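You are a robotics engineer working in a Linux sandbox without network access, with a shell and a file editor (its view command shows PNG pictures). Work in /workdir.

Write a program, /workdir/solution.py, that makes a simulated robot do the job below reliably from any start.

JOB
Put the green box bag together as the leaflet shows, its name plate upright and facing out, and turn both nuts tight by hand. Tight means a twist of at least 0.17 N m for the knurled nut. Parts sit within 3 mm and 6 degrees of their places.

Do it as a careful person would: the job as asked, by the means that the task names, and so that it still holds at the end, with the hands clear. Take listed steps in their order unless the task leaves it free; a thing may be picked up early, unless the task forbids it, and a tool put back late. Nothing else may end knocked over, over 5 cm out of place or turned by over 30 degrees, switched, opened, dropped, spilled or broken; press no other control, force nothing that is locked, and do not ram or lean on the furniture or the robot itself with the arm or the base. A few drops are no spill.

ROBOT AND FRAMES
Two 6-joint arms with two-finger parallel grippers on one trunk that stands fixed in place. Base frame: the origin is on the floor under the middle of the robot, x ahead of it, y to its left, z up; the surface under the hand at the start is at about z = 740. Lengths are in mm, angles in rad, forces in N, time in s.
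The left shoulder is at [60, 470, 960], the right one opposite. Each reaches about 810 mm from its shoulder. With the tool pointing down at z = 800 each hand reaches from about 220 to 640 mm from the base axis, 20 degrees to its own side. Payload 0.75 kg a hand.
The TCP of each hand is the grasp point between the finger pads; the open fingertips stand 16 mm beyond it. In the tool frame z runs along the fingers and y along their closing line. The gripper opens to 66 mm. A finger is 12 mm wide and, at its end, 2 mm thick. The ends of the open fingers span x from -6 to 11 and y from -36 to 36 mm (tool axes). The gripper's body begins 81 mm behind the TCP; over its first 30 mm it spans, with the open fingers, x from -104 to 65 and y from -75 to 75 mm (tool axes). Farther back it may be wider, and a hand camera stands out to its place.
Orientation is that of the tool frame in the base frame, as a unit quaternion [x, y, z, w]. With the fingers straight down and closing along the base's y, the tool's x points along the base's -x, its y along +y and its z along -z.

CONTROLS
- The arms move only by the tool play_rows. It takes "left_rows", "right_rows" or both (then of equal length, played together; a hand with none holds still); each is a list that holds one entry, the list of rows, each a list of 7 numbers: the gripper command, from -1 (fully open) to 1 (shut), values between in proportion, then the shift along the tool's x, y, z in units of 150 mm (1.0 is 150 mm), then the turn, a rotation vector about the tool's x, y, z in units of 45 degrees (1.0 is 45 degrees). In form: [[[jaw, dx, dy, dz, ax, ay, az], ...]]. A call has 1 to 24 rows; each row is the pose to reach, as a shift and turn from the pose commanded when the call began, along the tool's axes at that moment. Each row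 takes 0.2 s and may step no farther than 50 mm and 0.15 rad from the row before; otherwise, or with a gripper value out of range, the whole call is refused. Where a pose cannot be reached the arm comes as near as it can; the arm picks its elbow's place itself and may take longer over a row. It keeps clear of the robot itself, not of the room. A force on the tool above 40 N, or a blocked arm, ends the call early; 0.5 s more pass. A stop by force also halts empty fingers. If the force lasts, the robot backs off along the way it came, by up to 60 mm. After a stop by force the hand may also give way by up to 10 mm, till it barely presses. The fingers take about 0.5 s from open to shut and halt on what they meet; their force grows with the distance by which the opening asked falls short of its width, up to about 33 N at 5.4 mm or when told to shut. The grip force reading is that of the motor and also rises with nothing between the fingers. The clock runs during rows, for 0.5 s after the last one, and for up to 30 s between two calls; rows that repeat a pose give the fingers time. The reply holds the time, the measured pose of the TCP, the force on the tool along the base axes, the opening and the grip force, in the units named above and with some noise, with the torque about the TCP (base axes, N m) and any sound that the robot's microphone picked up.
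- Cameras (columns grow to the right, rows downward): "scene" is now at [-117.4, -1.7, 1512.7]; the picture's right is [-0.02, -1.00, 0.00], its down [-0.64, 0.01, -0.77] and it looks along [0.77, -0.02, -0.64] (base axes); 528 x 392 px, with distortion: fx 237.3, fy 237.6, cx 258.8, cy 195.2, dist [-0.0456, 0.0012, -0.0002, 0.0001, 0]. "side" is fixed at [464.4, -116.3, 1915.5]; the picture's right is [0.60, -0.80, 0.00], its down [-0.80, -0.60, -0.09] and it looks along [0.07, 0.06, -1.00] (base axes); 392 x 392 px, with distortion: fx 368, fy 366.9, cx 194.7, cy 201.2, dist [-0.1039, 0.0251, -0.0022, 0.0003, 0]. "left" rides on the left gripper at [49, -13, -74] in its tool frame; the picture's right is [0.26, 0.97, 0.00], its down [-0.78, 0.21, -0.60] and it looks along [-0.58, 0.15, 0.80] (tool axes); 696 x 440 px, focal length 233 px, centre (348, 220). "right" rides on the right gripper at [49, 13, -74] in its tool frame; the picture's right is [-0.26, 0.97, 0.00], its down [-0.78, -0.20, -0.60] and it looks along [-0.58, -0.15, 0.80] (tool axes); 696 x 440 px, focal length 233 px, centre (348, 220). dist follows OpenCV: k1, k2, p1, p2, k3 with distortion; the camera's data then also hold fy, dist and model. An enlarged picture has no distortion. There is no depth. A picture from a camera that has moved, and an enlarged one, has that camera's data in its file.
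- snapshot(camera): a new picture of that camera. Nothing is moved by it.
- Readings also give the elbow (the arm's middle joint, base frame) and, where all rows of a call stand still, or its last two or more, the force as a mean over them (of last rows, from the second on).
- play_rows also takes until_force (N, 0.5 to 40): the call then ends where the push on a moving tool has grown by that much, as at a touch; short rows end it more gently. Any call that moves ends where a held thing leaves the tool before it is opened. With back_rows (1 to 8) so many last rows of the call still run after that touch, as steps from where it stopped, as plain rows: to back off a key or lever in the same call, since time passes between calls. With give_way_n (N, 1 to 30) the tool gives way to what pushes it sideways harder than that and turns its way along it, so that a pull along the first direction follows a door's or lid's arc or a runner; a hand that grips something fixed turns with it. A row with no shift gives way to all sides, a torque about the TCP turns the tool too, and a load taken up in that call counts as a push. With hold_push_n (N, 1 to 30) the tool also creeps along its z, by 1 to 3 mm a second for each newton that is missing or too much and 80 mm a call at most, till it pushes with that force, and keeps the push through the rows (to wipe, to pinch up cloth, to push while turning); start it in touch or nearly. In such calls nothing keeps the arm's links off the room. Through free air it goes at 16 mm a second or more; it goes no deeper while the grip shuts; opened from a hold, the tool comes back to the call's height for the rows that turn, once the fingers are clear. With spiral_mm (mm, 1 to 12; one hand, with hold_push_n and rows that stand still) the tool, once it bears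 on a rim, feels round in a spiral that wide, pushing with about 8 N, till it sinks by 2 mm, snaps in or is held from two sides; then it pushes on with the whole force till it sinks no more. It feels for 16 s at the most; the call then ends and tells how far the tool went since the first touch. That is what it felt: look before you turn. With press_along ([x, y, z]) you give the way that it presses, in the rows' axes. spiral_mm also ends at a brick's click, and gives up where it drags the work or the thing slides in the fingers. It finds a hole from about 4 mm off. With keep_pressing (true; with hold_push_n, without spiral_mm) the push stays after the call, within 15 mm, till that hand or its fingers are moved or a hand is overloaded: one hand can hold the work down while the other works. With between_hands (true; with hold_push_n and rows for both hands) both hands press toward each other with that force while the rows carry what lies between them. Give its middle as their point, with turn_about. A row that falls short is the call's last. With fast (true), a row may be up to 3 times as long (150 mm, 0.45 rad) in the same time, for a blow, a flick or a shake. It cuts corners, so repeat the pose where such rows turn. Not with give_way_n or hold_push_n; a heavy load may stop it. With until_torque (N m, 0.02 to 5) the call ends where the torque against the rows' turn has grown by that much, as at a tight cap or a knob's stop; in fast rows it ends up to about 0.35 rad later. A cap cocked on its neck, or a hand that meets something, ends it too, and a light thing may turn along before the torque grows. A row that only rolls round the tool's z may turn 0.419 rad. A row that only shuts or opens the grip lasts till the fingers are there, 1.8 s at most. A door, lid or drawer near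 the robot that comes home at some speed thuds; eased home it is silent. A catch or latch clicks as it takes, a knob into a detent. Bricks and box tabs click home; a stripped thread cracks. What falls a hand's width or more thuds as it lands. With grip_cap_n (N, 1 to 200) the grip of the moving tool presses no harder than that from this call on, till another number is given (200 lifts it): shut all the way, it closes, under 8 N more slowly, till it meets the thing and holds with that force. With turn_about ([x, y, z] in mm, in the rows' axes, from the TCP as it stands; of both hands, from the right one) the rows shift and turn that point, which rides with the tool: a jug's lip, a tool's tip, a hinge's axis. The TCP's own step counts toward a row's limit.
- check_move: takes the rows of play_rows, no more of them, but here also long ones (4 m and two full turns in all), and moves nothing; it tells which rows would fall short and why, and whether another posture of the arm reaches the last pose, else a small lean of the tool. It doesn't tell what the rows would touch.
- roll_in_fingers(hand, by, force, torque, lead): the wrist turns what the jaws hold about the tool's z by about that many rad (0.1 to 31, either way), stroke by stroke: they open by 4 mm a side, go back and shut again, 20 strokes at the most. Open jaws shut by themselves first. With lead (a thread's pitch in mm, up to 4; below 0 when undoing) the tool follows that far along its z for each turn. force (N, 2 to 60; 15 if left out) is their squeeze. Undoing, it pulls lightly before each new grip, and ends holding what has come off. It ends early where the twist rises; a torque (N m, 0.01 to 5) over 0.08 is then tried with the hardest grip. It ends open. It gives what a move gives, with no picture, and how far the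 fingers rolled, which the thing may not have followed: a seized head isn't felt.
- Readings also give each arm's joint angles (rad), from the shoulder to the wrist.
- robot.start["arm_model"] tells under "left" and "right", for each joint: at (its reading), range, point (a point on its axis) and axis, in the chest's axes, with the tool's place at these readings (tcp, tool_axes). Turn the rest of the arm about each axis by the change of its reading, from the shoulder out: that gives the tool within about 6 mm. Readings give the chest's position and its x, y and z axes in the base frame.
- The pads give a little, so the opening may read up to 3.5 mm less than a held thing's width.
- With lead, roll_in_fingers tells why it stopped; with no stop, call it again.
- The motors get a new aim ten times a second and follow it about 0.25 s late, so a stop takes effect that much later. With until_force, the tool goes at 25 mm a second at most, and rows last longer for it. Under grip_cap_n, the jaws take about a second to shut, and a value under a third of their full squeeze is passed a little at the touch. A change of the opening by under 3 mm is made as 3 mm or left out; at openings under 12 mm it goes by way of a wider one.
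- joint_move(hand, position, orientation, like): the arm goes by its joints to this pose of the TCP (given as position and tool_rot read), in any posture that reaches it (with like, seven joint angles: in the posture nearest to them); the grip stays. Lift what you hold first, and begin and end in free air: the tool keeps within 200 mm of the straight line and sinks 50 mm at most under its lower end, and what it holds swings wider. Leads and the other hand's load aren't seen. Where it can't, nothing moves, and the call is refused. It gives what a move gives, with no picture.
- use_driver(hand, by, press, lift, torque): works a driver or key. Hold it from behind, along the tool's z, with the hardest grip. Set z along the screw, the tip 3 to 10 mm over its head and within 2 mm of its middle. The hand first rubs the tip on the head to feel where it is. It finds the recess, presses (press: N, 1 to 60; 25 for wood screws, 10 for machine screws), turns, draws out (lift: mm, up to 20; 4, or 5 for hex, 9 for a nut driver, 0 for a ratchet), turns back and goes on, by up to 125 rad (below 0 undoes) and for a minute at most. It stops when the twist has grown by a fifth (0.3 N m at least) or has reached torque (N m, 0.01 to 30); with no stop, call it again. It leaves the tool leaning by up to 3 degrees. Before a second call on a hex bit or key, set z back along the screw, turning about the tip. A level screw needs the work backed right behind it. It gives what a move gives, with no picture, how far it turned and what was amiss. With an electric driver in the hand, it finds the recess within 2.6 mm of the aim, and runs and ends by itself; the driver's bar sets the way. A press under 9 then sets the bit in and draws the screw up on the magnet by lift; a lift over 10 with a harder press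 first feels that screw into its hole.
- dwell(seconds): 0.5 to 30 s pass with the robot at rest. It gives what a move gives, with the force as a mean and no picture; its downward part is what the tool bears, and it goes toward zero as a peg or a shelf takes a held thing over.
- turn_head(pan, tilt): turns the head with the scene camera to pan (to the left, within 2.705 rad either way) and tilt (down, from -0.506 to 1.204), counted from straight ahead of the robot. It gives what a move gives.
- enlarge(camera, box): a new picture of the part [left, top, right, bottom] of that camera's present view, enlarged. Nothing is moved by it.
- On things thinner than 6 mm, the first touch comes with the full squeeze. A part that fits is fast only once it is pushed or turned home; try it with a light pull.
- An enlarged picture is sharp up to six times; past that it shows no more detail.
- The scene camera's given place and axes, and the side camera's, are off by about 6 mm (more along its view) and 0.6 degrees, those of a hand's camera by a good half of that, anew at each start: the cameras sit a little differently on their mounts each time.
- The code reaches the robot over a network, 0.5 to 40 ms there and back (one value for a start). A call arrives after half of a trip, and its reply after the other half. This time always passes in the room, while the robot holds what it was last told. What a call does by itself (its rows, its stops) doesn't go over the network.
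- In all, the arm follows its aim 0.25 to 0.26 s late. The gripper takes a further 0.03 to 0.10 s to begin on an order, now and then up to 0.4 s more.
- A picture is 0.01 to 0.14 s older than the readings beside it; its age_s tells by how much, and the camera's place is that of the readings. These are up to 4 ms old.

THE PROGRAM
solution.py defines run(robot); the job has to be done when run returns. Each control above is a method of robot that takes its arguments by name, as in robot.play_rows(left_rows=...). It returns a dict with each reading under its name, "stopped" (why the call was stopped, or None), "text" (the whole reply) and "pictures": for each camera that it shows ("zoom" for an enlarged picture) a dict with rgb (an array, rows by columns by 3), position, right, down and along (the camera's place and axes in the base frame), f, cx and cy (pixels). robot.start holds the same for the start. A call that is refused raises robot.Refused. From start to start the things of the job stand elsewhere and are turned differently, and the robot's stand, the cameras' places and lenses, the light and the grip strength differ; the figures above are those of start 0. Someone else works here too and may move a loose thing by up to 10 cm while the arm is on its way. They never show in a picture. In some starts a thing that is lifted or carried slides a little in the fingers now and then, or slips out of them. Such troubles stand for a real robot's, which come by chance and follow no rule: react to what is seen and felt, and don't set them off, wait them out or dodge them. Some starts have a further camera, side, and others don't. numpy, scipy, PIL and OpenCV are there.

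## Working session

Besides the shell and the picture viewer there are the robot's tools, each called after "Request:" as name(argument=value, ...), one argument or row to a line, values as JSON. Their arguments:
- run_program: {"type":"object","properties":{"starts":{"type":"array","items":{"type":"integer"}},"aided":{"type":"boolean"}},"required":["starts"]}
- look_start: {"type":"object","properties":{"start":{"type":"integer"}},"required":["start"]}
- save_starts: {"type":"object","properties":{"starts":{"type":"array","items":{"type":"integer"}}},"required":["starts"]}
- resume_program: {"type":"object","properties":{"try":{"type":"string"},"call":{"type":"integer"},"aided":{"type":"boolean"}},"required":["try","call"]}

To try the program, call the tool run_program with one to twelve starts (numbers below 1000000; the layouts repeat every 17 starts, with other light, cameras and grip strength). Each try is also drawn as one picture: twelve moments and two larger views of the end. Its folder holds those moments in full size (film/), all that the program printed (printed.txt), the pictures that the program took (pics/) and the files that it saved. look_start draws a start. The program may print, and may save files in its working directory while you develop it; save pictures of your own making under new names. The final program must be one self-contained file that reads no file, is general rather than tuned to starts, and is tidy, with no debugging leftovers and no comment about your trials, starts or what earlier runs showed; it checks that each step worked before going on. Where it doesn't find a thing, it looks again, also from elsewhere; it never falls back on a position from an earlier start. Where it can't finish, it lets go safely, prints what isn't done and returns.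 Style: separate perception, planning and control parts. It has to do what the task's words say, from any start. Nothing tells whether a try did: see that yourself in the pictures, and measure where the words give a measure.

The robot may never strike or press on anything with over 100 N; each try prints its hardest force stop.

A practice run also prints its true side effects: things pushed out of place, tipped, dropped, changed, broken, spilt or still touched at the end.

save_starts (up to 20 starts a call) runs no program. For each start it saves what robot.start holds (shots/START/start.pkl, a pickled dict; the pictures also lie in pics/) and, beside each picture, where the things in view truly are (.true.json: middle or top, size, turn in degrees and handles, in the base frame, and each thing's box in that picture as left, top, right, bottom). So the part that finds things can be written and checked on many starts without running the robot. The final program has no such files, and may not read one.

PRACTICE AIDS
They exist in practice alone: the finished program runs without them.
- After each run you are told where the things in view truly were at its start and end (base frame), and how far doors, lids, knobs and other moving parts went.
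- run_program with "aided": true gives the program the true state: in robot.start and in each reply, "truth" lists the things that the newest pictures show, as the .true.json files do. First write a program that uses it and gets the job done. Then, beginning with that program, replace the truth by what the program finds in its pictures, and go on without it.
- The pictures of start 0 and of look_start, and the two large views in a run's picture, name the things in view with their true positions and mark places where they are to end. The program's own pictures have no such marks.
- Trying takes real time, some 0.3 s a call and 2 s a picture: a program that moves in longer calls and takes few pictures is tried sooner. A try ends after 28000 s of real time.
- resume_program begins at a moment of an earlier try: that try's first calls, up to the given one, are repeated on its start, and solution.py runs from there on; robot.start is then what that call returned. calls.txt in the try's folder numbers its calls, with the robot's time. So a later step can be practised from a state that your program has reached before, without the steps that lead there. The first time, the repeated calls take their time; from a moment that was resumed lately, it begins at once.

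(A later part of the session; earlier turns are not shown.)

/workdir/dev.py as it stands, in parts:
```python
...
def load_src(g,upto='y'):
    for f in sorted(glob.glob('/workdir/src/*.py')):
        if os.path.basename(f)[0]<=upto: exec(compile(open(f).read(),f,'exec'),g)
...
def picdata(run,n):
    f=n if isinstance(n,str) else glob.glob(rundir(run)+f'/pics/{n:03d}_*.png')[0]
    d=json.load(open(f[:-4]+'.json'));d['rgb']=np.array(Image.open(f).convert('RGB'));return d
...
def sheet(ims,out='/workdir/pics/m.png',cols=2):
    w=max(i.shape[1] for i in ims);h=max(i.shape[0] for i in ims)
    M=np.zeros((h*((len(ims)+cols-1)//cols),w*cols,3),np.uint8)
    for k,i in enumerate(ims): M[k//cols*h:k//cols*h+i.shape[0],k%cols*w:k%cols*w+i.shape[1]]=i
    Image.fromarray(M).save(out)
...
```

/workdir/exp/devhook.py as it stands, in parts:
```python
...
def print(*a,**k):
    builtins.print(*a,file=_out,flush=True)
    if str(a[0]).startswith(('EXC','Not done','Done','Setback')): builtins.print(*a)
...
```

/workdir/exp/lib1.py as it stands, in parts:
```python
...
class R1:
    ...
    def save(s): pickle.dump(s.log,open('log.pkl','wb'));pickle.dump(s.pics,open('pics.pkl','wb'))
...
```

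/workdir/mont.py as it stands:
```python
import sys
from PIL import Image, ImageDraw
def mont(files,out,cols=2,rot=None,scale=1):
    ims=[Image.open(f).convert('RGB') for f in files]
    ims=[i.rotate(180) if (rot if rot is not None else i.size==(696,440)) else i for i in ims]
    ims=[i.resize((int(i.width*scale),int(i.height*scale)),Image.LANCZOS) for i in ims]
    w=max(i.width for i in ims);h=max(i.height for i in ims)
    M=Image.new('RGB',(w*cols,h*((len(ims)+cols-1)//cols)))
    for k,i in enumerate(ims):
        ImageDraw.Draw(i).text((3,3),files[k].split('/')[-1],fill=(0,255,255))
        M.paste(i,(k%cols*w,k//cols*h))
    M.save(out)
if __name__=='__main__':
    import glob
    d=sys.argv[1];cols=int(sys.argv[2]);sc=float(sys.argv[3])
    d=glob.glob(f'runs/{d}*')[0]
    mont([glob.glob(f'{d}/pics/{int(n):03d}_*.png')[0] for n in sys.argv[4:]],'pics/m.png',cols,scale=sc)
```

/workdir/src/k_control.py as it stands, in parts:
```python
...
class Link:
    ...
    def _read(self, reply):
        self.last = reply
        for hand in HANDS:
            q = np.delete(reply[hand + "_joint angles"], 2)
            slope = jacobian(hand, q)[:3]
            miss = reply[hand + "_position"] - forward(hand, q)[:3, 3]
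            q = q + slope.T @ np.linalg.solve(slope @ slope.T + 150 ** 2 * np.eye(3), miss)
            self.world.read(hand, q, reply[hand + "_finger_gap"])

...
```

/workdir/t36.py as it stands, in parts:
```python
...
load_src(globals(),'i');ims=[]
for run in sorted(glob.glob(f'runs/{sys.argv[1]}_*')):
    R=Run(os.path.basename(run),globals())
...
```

View /workdir/runs/051_start305/film.png

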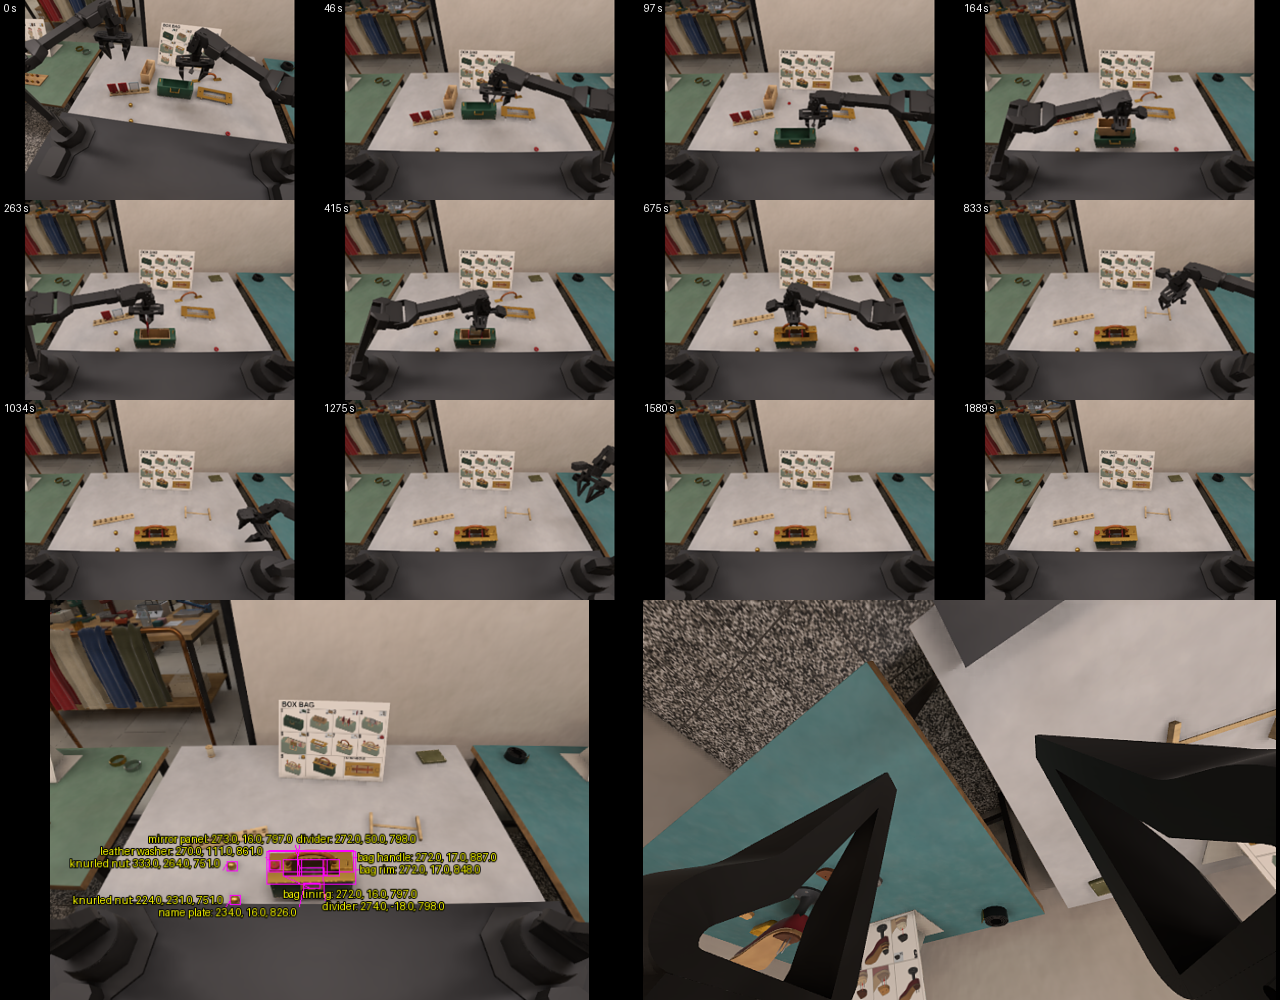

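```bash
cd /workdir && ls runs/051_start305/pics | grep png | awk -F_ '$1>=470 && $1<=600' | tr '\n' ' '; python3 mont.py 051_start305 2 0.9 899 901 903 907 910 915
```

```text
470_zoom.png 471_zoom.png 481_zoom.png 482_zoom.png 484_zoom.png 485_zoom.png 493_zoom.png 494_zoom.png 495_zoom.png 496_zoom.png 501_zoom.png 507_zoom.png 508_zoom.png 509_zoom.png 511_left.png 513_left.png 515_left.png 521_right.png 523_right.png 525_right.png 529_zoom.png 531_zoom.png 536_zoom.png 541_zoom.png 544_zoom.png 550_zoom.png 557_zoom.png 561_zoom.png 562_zoom.png 564_left.png 566_left.png 568_left.png 573_right.png 575_right.png 577_right.png 584_zoom.png 585_zoom.png 586_zoom.png 588_left.png 590_left.png 592_left.png 597_right.png 599_right.png 
```

View /workdir/pics/m.png

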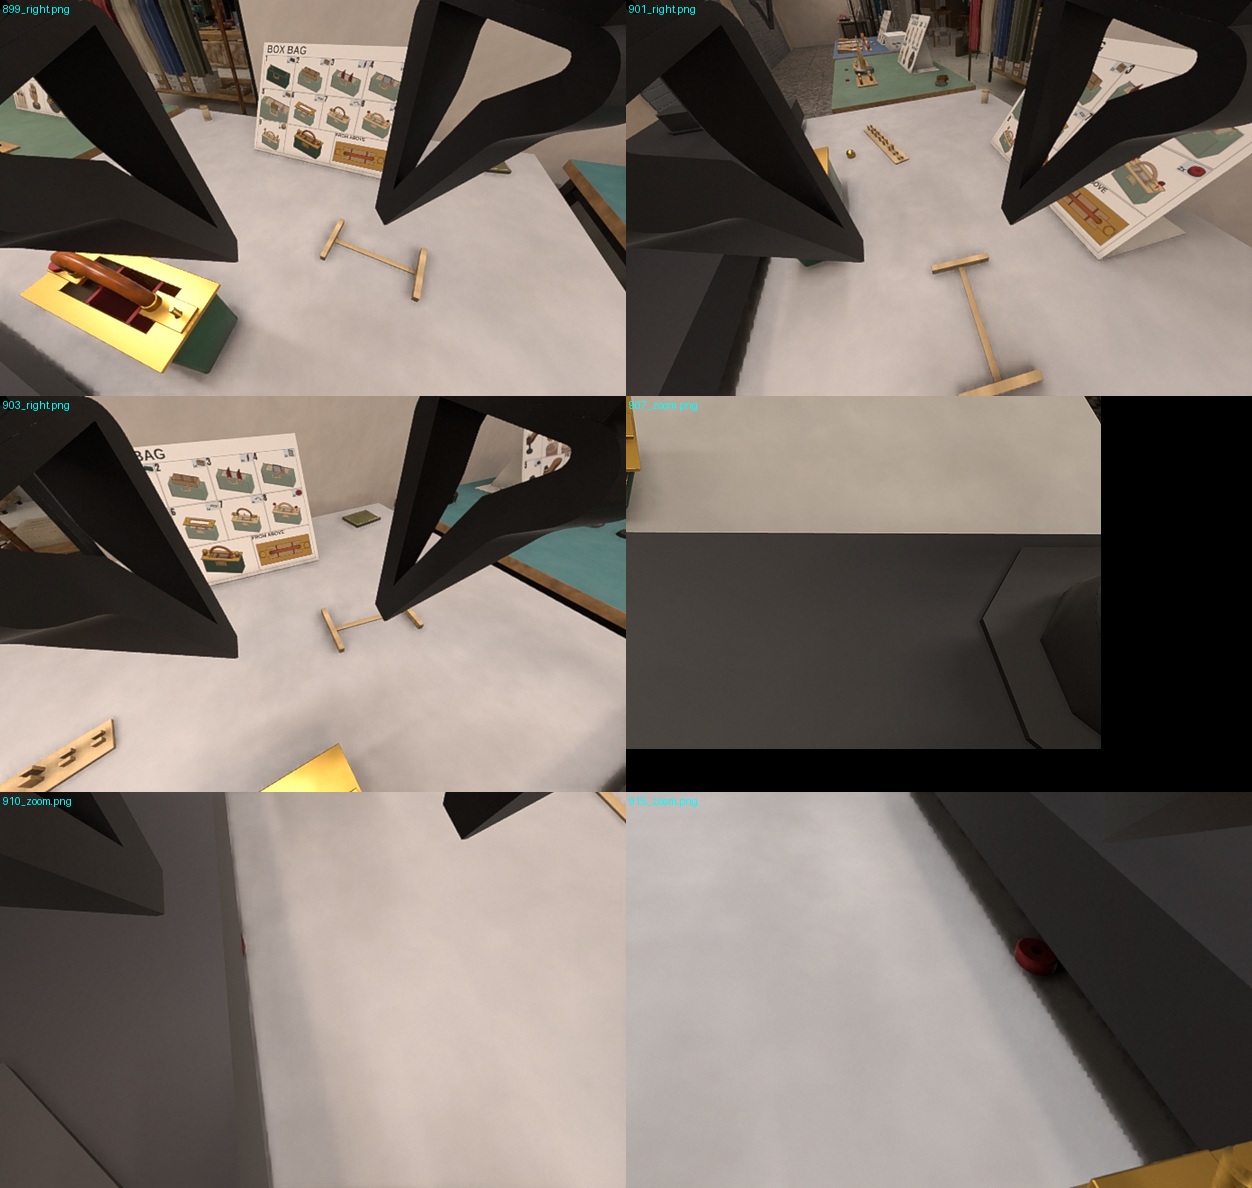

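```bash
cd /workdir && cat runs/051_start300/pics/$(ls runs/051_start300/pics | grep zoom.json | sort -n | tail -1); echo; cat > t38.py <<'EOF'
# sheet of name plates from the scene zooms of clean runs: python3 t38.py RUN
from dev import *
load_src(globals(),'h')
ims=[]
for d in sorted(glob.glob(f'runs/{sys.argv[1]}_*')):
    fs=sorted(glob.glob(d+'/pics/*_zoom.json'),key=lambda f:int(os.path.basename(f).split('_')[0]))
    best=None
    for f in fs[::-1]:
        j=json.load(open(f))
        if j['position'][2]>1400 and j['f']>900:
            im=np.array(Image.open(f[:-5]+'.png').convert('RGB'))
            if (im.astype(int).sum(2)<110)[:im.shape[0]*2//3].mean()<0.25: best=f,im;break
    if not best: print(d,'none');continue
    f,im=best;h,w=im.shape[:2]
    im=cv2.resize(im[int(h*.42):int(h*.92),int(w*.27):int(w*.73)],None,fx=1.7,fy=1.7,interpolation=cv2.INTER_CUBIC)
    cv2.putText(im,d[-3:]+' '+os.path.basename(f)[:4],(4,14),0,.5,(255,255,0),1);ims.append(im)
sheet(ims,cols=4 if len(ims)>9 else 3)
EOF
python3 t38.py 051
```

```text
{"position": [303.9, -78.3, 959.9], "right": [0.4367, -0.8994, -0.024], "down": [-0.6923, -0.3529, 0.6293], "along": [-0.5744, -0.2581, -0.7767], "f": 744.5, "cx": 388.7, "cy": 356.5, "age_s": 0.021}
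```

View /workdir/pics/m.png

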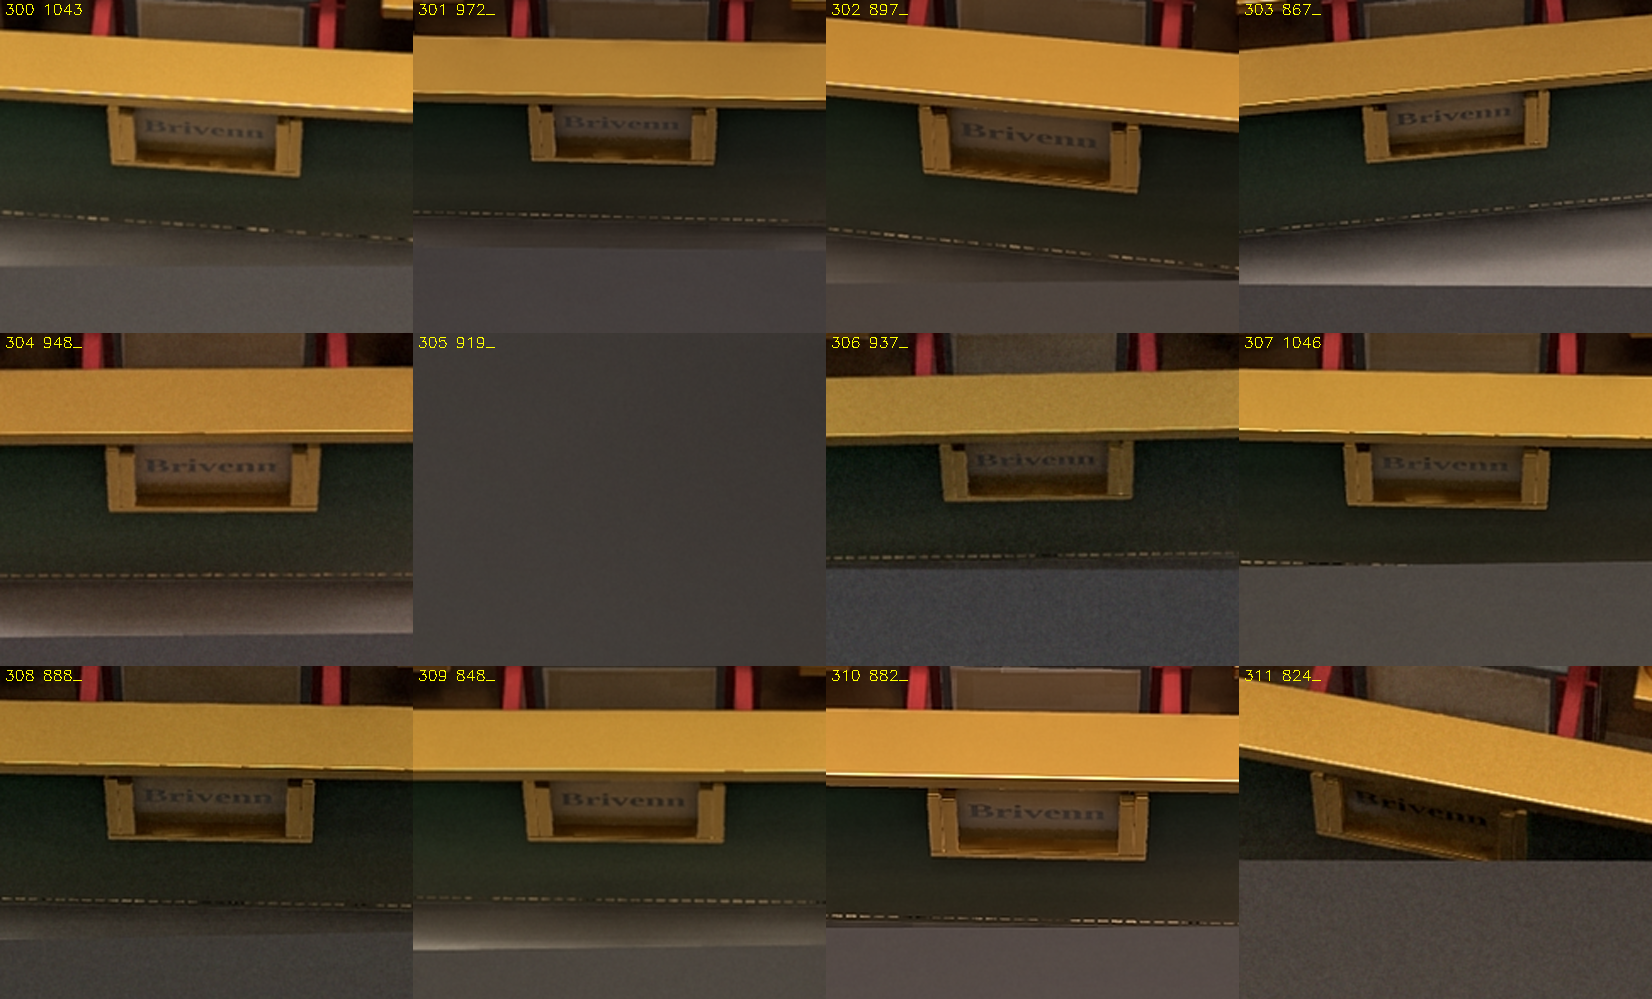

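View /workdir/runs/051_start311/film.png

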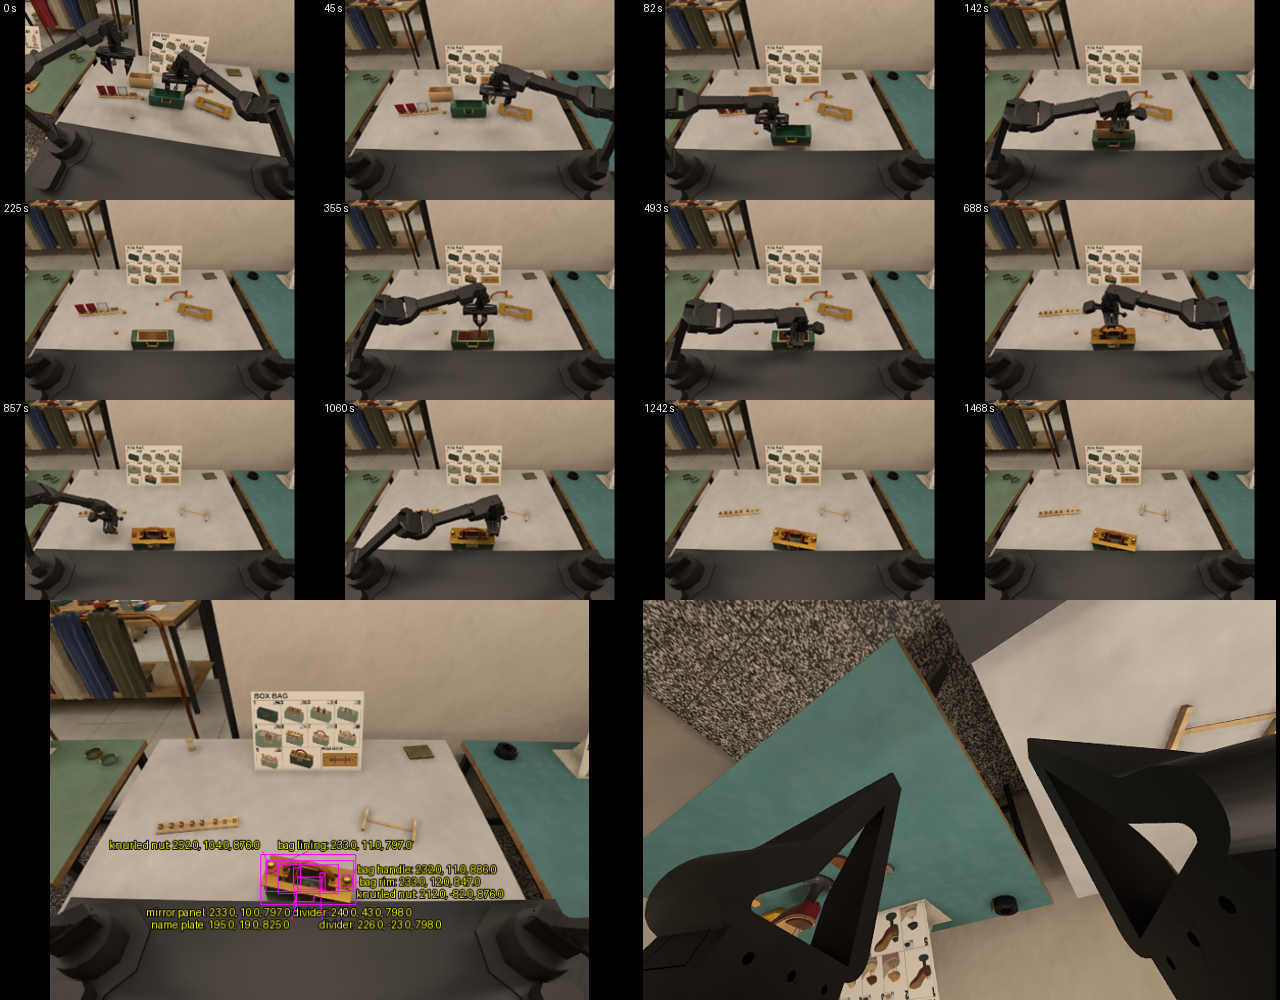

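```bash
cd /workdir && cat src/i_planning.py; python3 - <<'EOF'
import glob,json,os
fs=sorted(glob.glob('/workdir/runs/051_start311/pics/*_zoom.json'),key=lambda f:int(os.path.basename(f).split('_')[0]))
print(' '.join(os.path.basename(f).split('_')[0]+('s' if json.load(open(f))['position'][2]>1400 else 'h') for f in fs))
EOF
```

```text
# =============================================================================
# Planning: keeping clear of things
# =============================================================================

CLEARANCE = 24.0
BACK_OF_TABLE = np.array([(780, y, z) for y in range(-350, 351, 10) for z in range(740, 1001, 20)], float)


class Surroundings:
    """What one arm must keep clear of, as points."""

    def __init__(self, world, hand, leave_out=(), other_rolls=(0.0,)):
        self.world, self.hand = world, hand
        self.held = [(kind_of(name).shape, world.relative(hand, name)) for name in world.riding_on(hand)]
        bodies = world.bodies([name for name in world.things()
                               if name not in leave_out and name not in world.riding_on(hand)])
        tool = world.place(other(hand))
        bodies += arm_bodies(other(hand), world.joints[other(hand)], tool)[1:] + finger_bodies(tool, WIDEST)
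        bodies += [(HAND_BODY, tool @ pose(axes=rot_z(roll))) for roll in other_rolls]
        self.things = np.vstack([apply(place, shape.cloud) for shape, place in bodies] + [BACK_OF_TABLE])
        self.solids = [(shape, inverse(place)) for shape, place in bodies]

    def _distance(self, bodies, points, within):
        for shape, place in bodies:
            middle, radius = apply(place, (shape.low + shape.high) / 2), norm(shape.high - shape.low) / 2
            near = points[(np.abs(points - middle) < radius + within).all(1)]
            within = shape.distance(apply(inverse(place), near), within)
        return within

    def finger_room(self, tool, gap):
        return self._distance(finger_bodies(tool, gap), self.things, 30.0)

    def cuts_in(self, points):
        """Whether any of the points is well inside a thing, or below the table."""
        return points[:, 2].min() < TABLE - 1.5 or any(
            shape.distance(apply(back, points), -1.0) < -1 for shape, back in self.solids
            if norm(apply(back, points[0]) - shape.middle) < norm(shape.high - shape.middle) + 90)

    def body_room(self, tool, q):
        """Room round the hand's body and the forearm; the robot's base plate asks for more than things do."""
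        bodies = arm_bodies(self.hand, q, tool)[:2]
        corners = apply(tool, HAND_BODY.points)
        over_plate = np.maximum(corners[:, 0] - BASE_PLATE.high[0], corners[:, 2] - BASE_PLATE.high[2]).min()
        return min(self._distance(bodies, self.things, 40.0), corners[:, 2].min() - TABLE, over_plate - 5)

    def load_room(self, tool):
        return self._distance([(shape, tool @ local) for shape, local in self.held], self.things, 40.0)

    def cost(self, tool, gap, finger_room=2.0):
        """What speaks against having the tool here; infinite if it can't be."""
        q = self.world.joints_for(self.hand, tool)
        in_joints = room_in_joints(q)
        if in_joints < 0 or apply(tool, HAND_BODY.points)[:, 2].min() < TABLE + 7:
            return np.inf
        fingers = self.finger_room(tool, gap)
        body = self.body_room(tool, q) if fingers >= finger_room else 0
        if body < 7 or self.cuts_in(apply(tool, fingertips(gap))):
            return np.inf
        return 6 * max(0.25 - in_joints, 0) + max(25 - body, 0) / 8 + max(6 - fingers, 0) / 8 + 0.05 * abs(q[5])

    def reaches(self, tool):
        return room_in_joints(self.world.joints_for(self.hand, tool)) >= 0

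    def _raised(self, tool, by):
        """Joint angles for the tool raised, and drawn in or out as far as its reach asks."""
        inward = unit((SHOULDER[self.hand] - tool[:3, 3] + TOOL_LENGTH * tool[:3, 2]) * [1, 1, 0])
        choices = (self.world.joints_for(self.hand, pose(by * UP + way * inward) @ tool)
                   for way in (0, *range(8, 160, 8), *range(-15, -150, -15)))
        return next((q for q in choices if room_in_joints(q) >= 0), None)

    def _room(self, tool, q, gap):
        """The least room round the hand and its load."""
        points = np.vstack([apply(tool @ local, shape.points) for shape, local in self.held]
                           + [tool[None, :3, 3] + 16 * tool[:3, 2]])
        over_plate = np.maximum(points[:, 0] - BASE_PLATE.high[0], points[:, 2] - BASE_PLATE.high[2]).min()
        return min(self.finger_room(tool, gap), self.body_room(tool, q), self.load_room(tool), over_plate,
                   points[:, 2].min() - TABLE)

    def _tightness(self, path, gap):
        """By how much (mm) a path comes closer to things than it should; near its ends it may be as close as they."""
        joints = np.vstack([np.linspace(a, b, int(np.abs(b - a).max() / 0.05) + 2) for a, b in zip(path, path[1:])])
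        tools = [self.world.tool_at(self.hand, q) for q in joints]
        room = np.array([self._room(tool, q, gap) for tool, q in zip(tools, joints)])
        wanted = np.full(len(room), CLEARANCE)
        for end in (0, -1):
            way = np.array([norm((tool[:3, 3] - tools[end][:3, 3])[:2]) for tool in tools])
            wanted = np.minimum(wanted, min(room[end], CLEARANCE) - 4 + 0.5 * way)
        return (wanted - room).max()

    def _lowest(self, tool, gap):
        """How low the tool can come straight down from a pose."""
        while self.reaches(raised(tool, -8)):
            spare = self._room(tool, self.world.joints_for(self.hand, tool), gap) - CLEARANCE - 2
            if spare < 2:
                break
            tool = raised(tool, -spare)
        return tool[2, 3]

    def _lowered(self, up, down, gap):
        """The way between two upright legs, as low as things allow."""
        tools = [self.world.tool_at(self.hand, q)
                 for q in np.linspace(up[-1], down[0], int(np.abs(down[0] - up[-1]).max() / 0.04) + 2)]
        way = np.r_[0, np.cumsum([max(norm(s[:3]), 120 * norm(s[3:])) for s in map(step_between, tools, tools[1:])])]
        legs = [[(q, self.world.tool_at(self.hand, q)[2, 3]) for q in leg] for leg in (up, down)]
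        lowest = np.array([self._lowest(tool, gap) for tool in tools])
        lowest[[0, -1]] = np.maximum(lowest[[0, -1]], (legs[0][0][1], legs[1][-1][1]))
        levels = (lowest - 2 * np.maximum(np.abs(way - way[:, None]) - 15, 0)).max(1)
        across = [self.world.joints_for(self.hand, raised(tool, min(z - tool[2, 3], 0)))
                  for tool, z in zip(tools, levels)]
        return [q for q, z in legs[0] if z <= levels[0]] + across + [q for q, z in legs[1] if z <= levels[-1]]

    def way_out(self, gap):
        """Joint angles that lead up from where the tool is, until the hand and its load are clear of things."""
        tool, path = self.world.place(self.hand), [self.world.joints[self.hand]]
        for q in (self._raised(tool, by) for by in range(10, 200, 10)):
            if q is None:
                break
            path.append(q)
            if self._room(self.world.tool_at(self.hand, q), q, gap) >= CLEARANCE:
                break
        return path

    def route(self, goal, gap):
        """Joint angles that lead to a pose: straight up, over everything, and straight down. A load is kept as
        low as things allow, so that a fall does little harm."""
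        world, hand = self.world, self.hand
        ends = (world.place(hand), world.joints[hand]), (goal, world.joints_for(hand, goal))
        best = np.inf, None, None
        for level in max(tool[2, 3] for tool, _ in ends) + np.arange(0, 260, 30):
            legs = [[q] + [self._raised(tool, by) for by in np.linspace(0, level - tool[2, 3], 6)[1:]]
                    for tool, q in ends]
            up, down = ([q for q in leg if q is not None] for leg in (legs[0], legs[1][::-1]))
            best = min(best, (self._tightness(up + down, gap), up, down), key=lambda way: way[0])
            if best[0] <= 0:
                break
        tightness, up, down = best
        if self.held:
            low = self._lowered(up, down, gap)
            if self._tightness(low, gap) <= max(tightness, 0) + 3:
                return low
        return up + down
006s 007s 008s 009s 010s 011s 012s 013s 015s 016s 022h 042s 043s 044s 049h 056h 070h 075s 076s 077s 078s 079s 080s 086h 091h 095h 099s 100h 102s 103h 110s 111h 116s 117h 119s 120h 126s 127h 133s 134h 136s 137h 143s 144h 149s 150h 162s 165h 170s 171s 172s 177h 182h 187h 190s 191h 195s 196h 200s 201h 214s 215s 216s 217s 221h 224h 229h 232s 233h 236s 237h 242s 243h 255s 256s 257s 258s 262h 268h 272h 274s 275h 280s 281h 284s 285h 296s 297s 298s 299s 303h 308h 312h 314s 315h 320s 321h 326s 327h 335s 336s 337s 338s 343h 348h 352h 355s 356h 366s 367h 369s 370h 379s 380s 381s 382s 386h 393h 398h 400h 407h 411s 412s 413s 418h 423h 427h 429s 430h 433s 434h 440s 441h 443s 444h 452s 453s 454s 455s 459h 466h 470h 473s 474h 480s 481h 483s 484h 493s 494s 495s 496s 500h 504h 508h 512s 513h 516s 517h 519s 520h 528s 529s 530s 531s 532s 533s 537h 544h 548h 550s 551h 555s 556h 560s 561h 567h 575h 579h 586h 594h 601h 608h 620s 621s 622s 623s 624s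 628h 632h 636h 639s 640h 645s 646h 650s 651h 657h 663h 670h 675h 682h 686h 693h 698h 706h 710h 717h 721h 733s 734s 735s 738h 747h 754h 758h 782h 787h 822s 823s 824s 827h 837h 844h 848h 868h
```

```bash
cd /workdir && python3 mont.py 051_start311 3 0.75 95 99 102 110 116 119 126 133 136 143 149 162
```

```text
(no output)
```

View /workdir/pics/m.png

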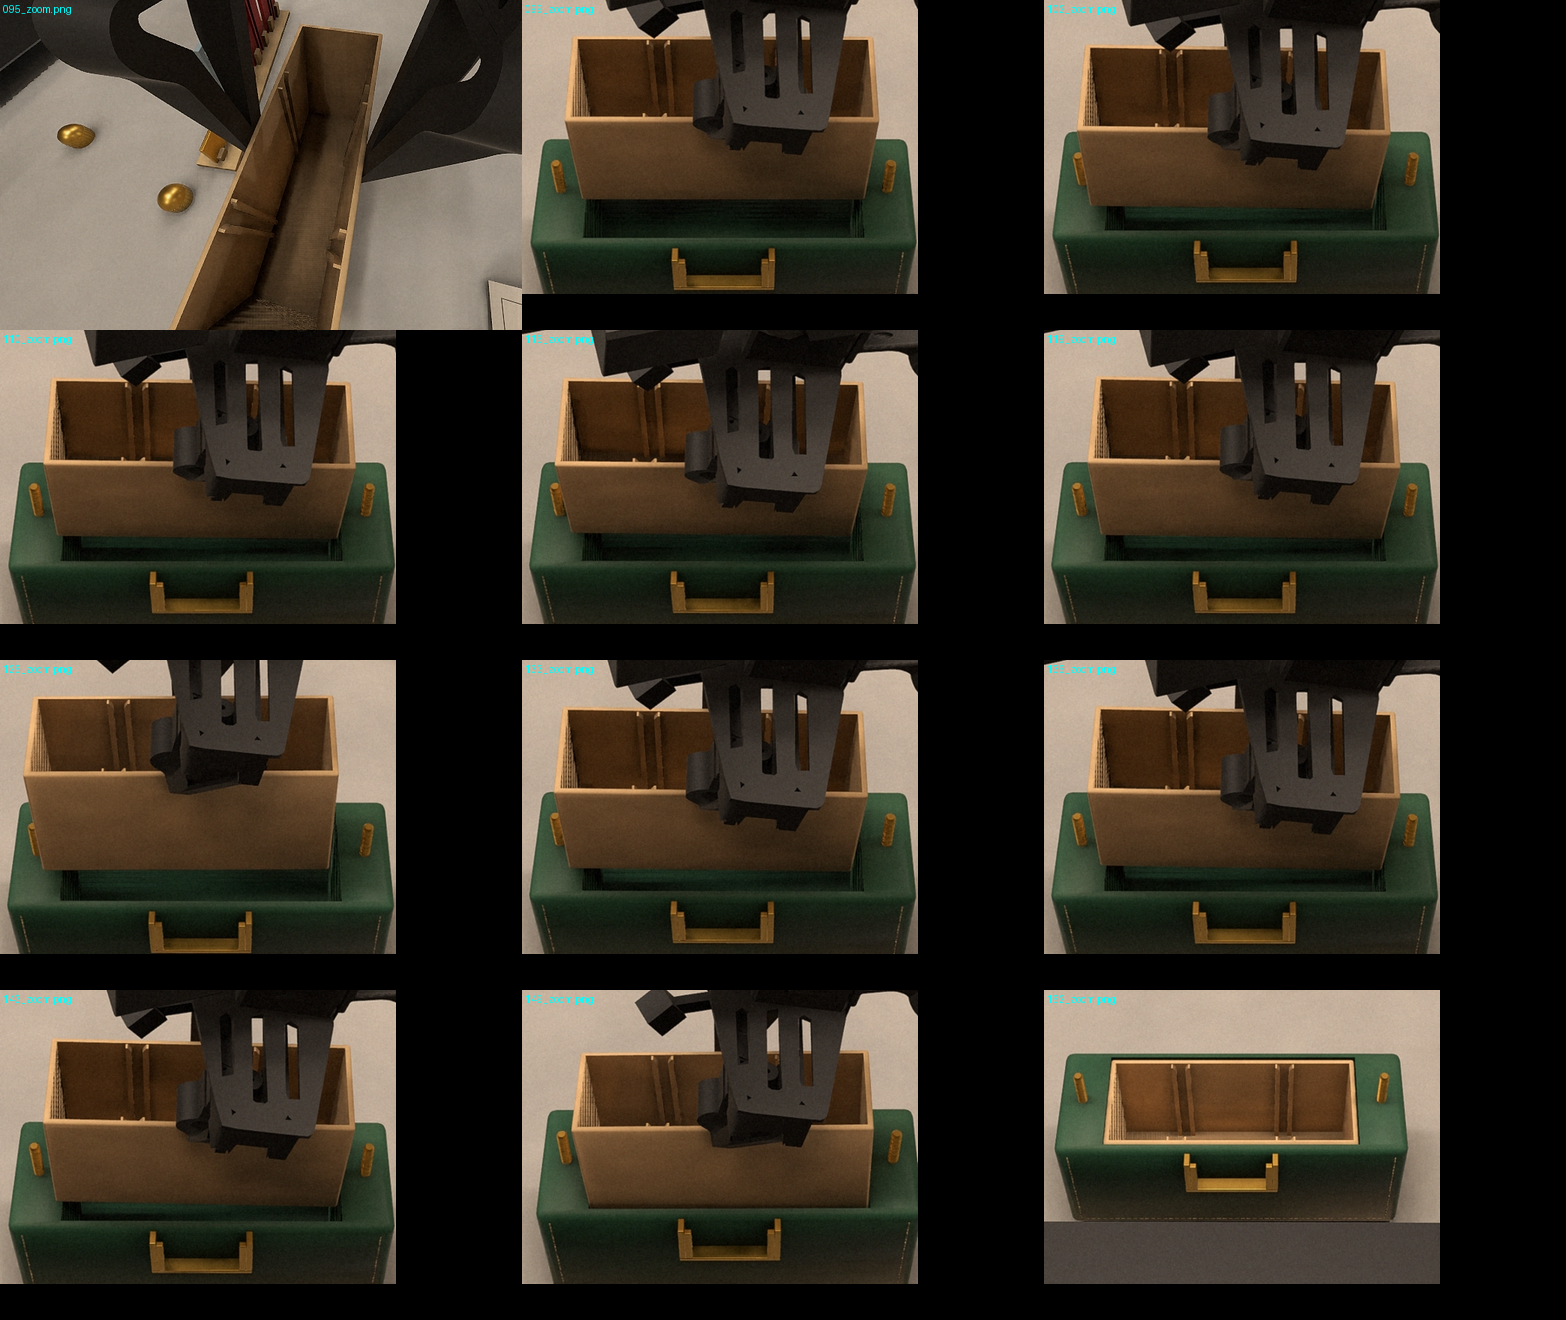

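```bash
cd /workdir && cat > /tmp/g.py <<'EOF'
from dev import *
load_src(globals(),'h')
for n in (501,536,541,544,550,557,915,922,928,934):
    d=picdata('051_start305',n);print(n,d['position'],np.array(d['along']),d['f'])
d=picdata('051_start305',915)
im=np.clip((d['rgb']/255.)**0.45*300,0,255).astype(np.uint8)
Image.fromarray(cv2.resize(im,None,fx=1.6,fy=1.6,interpolation=cv2.INTER_CUBIC)).save('pics/m.png')
EOF
PYTHONPATH=. python3 /tmp/g.py; cat src/e_edges.py | head -40
```

```text
# =============================================================================
# Perception: the edges of a known shape in a picture
# =============================================================================

class Picture:
    """A picture without distortion, from the named camera, with the arms' readings at the time."""

    def __init__(self, camera, data, readings=None):
        rgb = np.ascontiguousarray(data["rgb"][..., :3])
        self.camera, self.readings = camera + " camera", readings
        self.f, self.centre = float(data["f"]), np.array([data["cx"], data["cy"]], float) - 0.5
        if "dist" in data:
            lens = np.array([[self.f, 0, self.centre[0]], [0, data["fy"], self.centre[1]], [0, 0, 1]])
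            plain = np.array([[self.f, 0, self.centre[0]], [0, self.f, self.centre[1]], [0, 0, 1]])
            rgb = cv2.undistort(rgb, lens, np.asarray(data["dist"], float), None, plain)
        self.smooth = cv2.GaussianBlur(rgb.astype(np.float32), (0, 0), 0.7)
        self.size = np.array(rgb.shape[1::-1])
        axes = np.array([data["right"], data["down"], data["along"]], float).T
        self.given = pose(data["position"], Rotation.from_matrix(axes).as_matrix())

    def pixels(self, eye, points):
        local = apply(inverse(eye), points)
        return self.centre + self.f * local[..., :2] / np.maximum(local[..., 2:], 1.0)

    def holds(self, pixels, margin=3):
        return ((pixels > margin) & (pixels < self.size - 1 - margin)).all(-1)

    def colours(self, pixels):
        """Colours at a table (two axes) of pixels."""
        return cv2.remap(self.smooth, np.ascontiguousarray(pixels, np.float32), None, cv2.INTER_LINEAR,
                         borderMode=cv2.BORDER_REPLICATE)


def cast(bodies, origin, rays, skip=-1):
    """First hits of rays on (shape, pose) bodies, skipping pieces of the first: t, material and normal."""
    first, material, normal = np.full(len(rays), np.inf), np.zeros(len(rays), int), np.zeros((len(rays), 3))
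    for shape, place in bodies:
        t, m, n = shape.cast(apply(inverse(place), origin), rays @ place[:3, :3], skip)Traceback (most recent call last):
  File "/tmp/g.py", line 1, in <module>
    from dev import *
  File "/workdir/dev.py", line 2, in <module>
    import numpy as np, cv2
ModuleNotFoundError: No module named 'cv2'
```

View /workdir/pics/m.png

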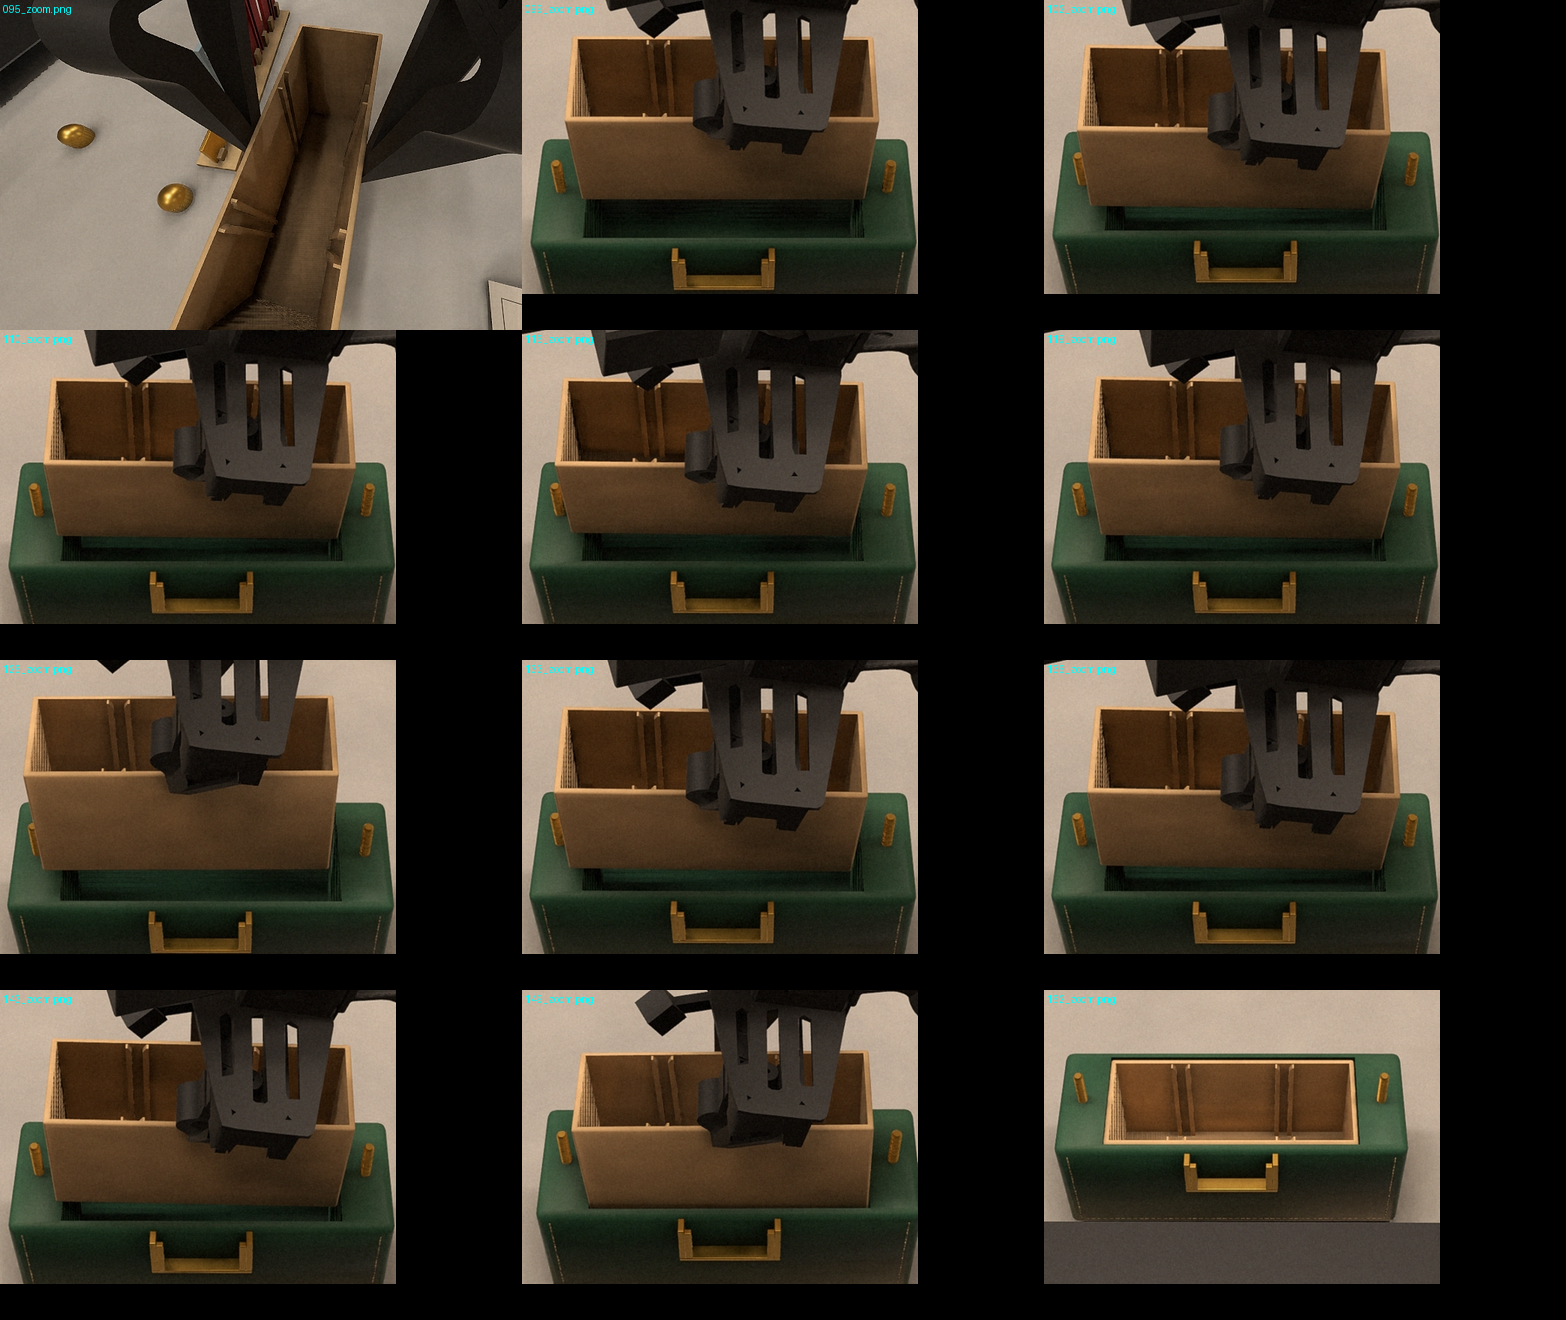

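```bash
cd /workdir && cp /tmp/g.py t39.py && python3 t39.py
```

```text
501 [305.7, -337.0, 848.1] [-0.76  0.18 -0.62] 1190.2
536 [343.8, -44.8, 934.0] [-0.32 -0.93 -0.2 ] 627.3
541 [-122.3, 0.1, 1503.7] [ 0.7   0.   -0.72] 1560.7
544 [234.6, -292.8, 921.0] [-0.42  0.44 -0.79] 757.4
550 [396.1, -262.7, 883.4] [-0.97  0.16 -0.15] 1007.4
557 [264.5, -408.6, 852.6] [-0.34  0.93 -0.16] 859.6
915 [343.9, -45.4, 937.8] [-0.32 -0.93 -0.19] 617.1
922 [207.4, -312.3, 927.8] [-0.14  0.59 -0.79] 772.8
928 [394.7, -267.3, 881.3] [-0.97  0.18 -0.15] 992.8
934 [262.6, -412.0, 852.4] [-0.33  0.93 -0.16] 843.4
```

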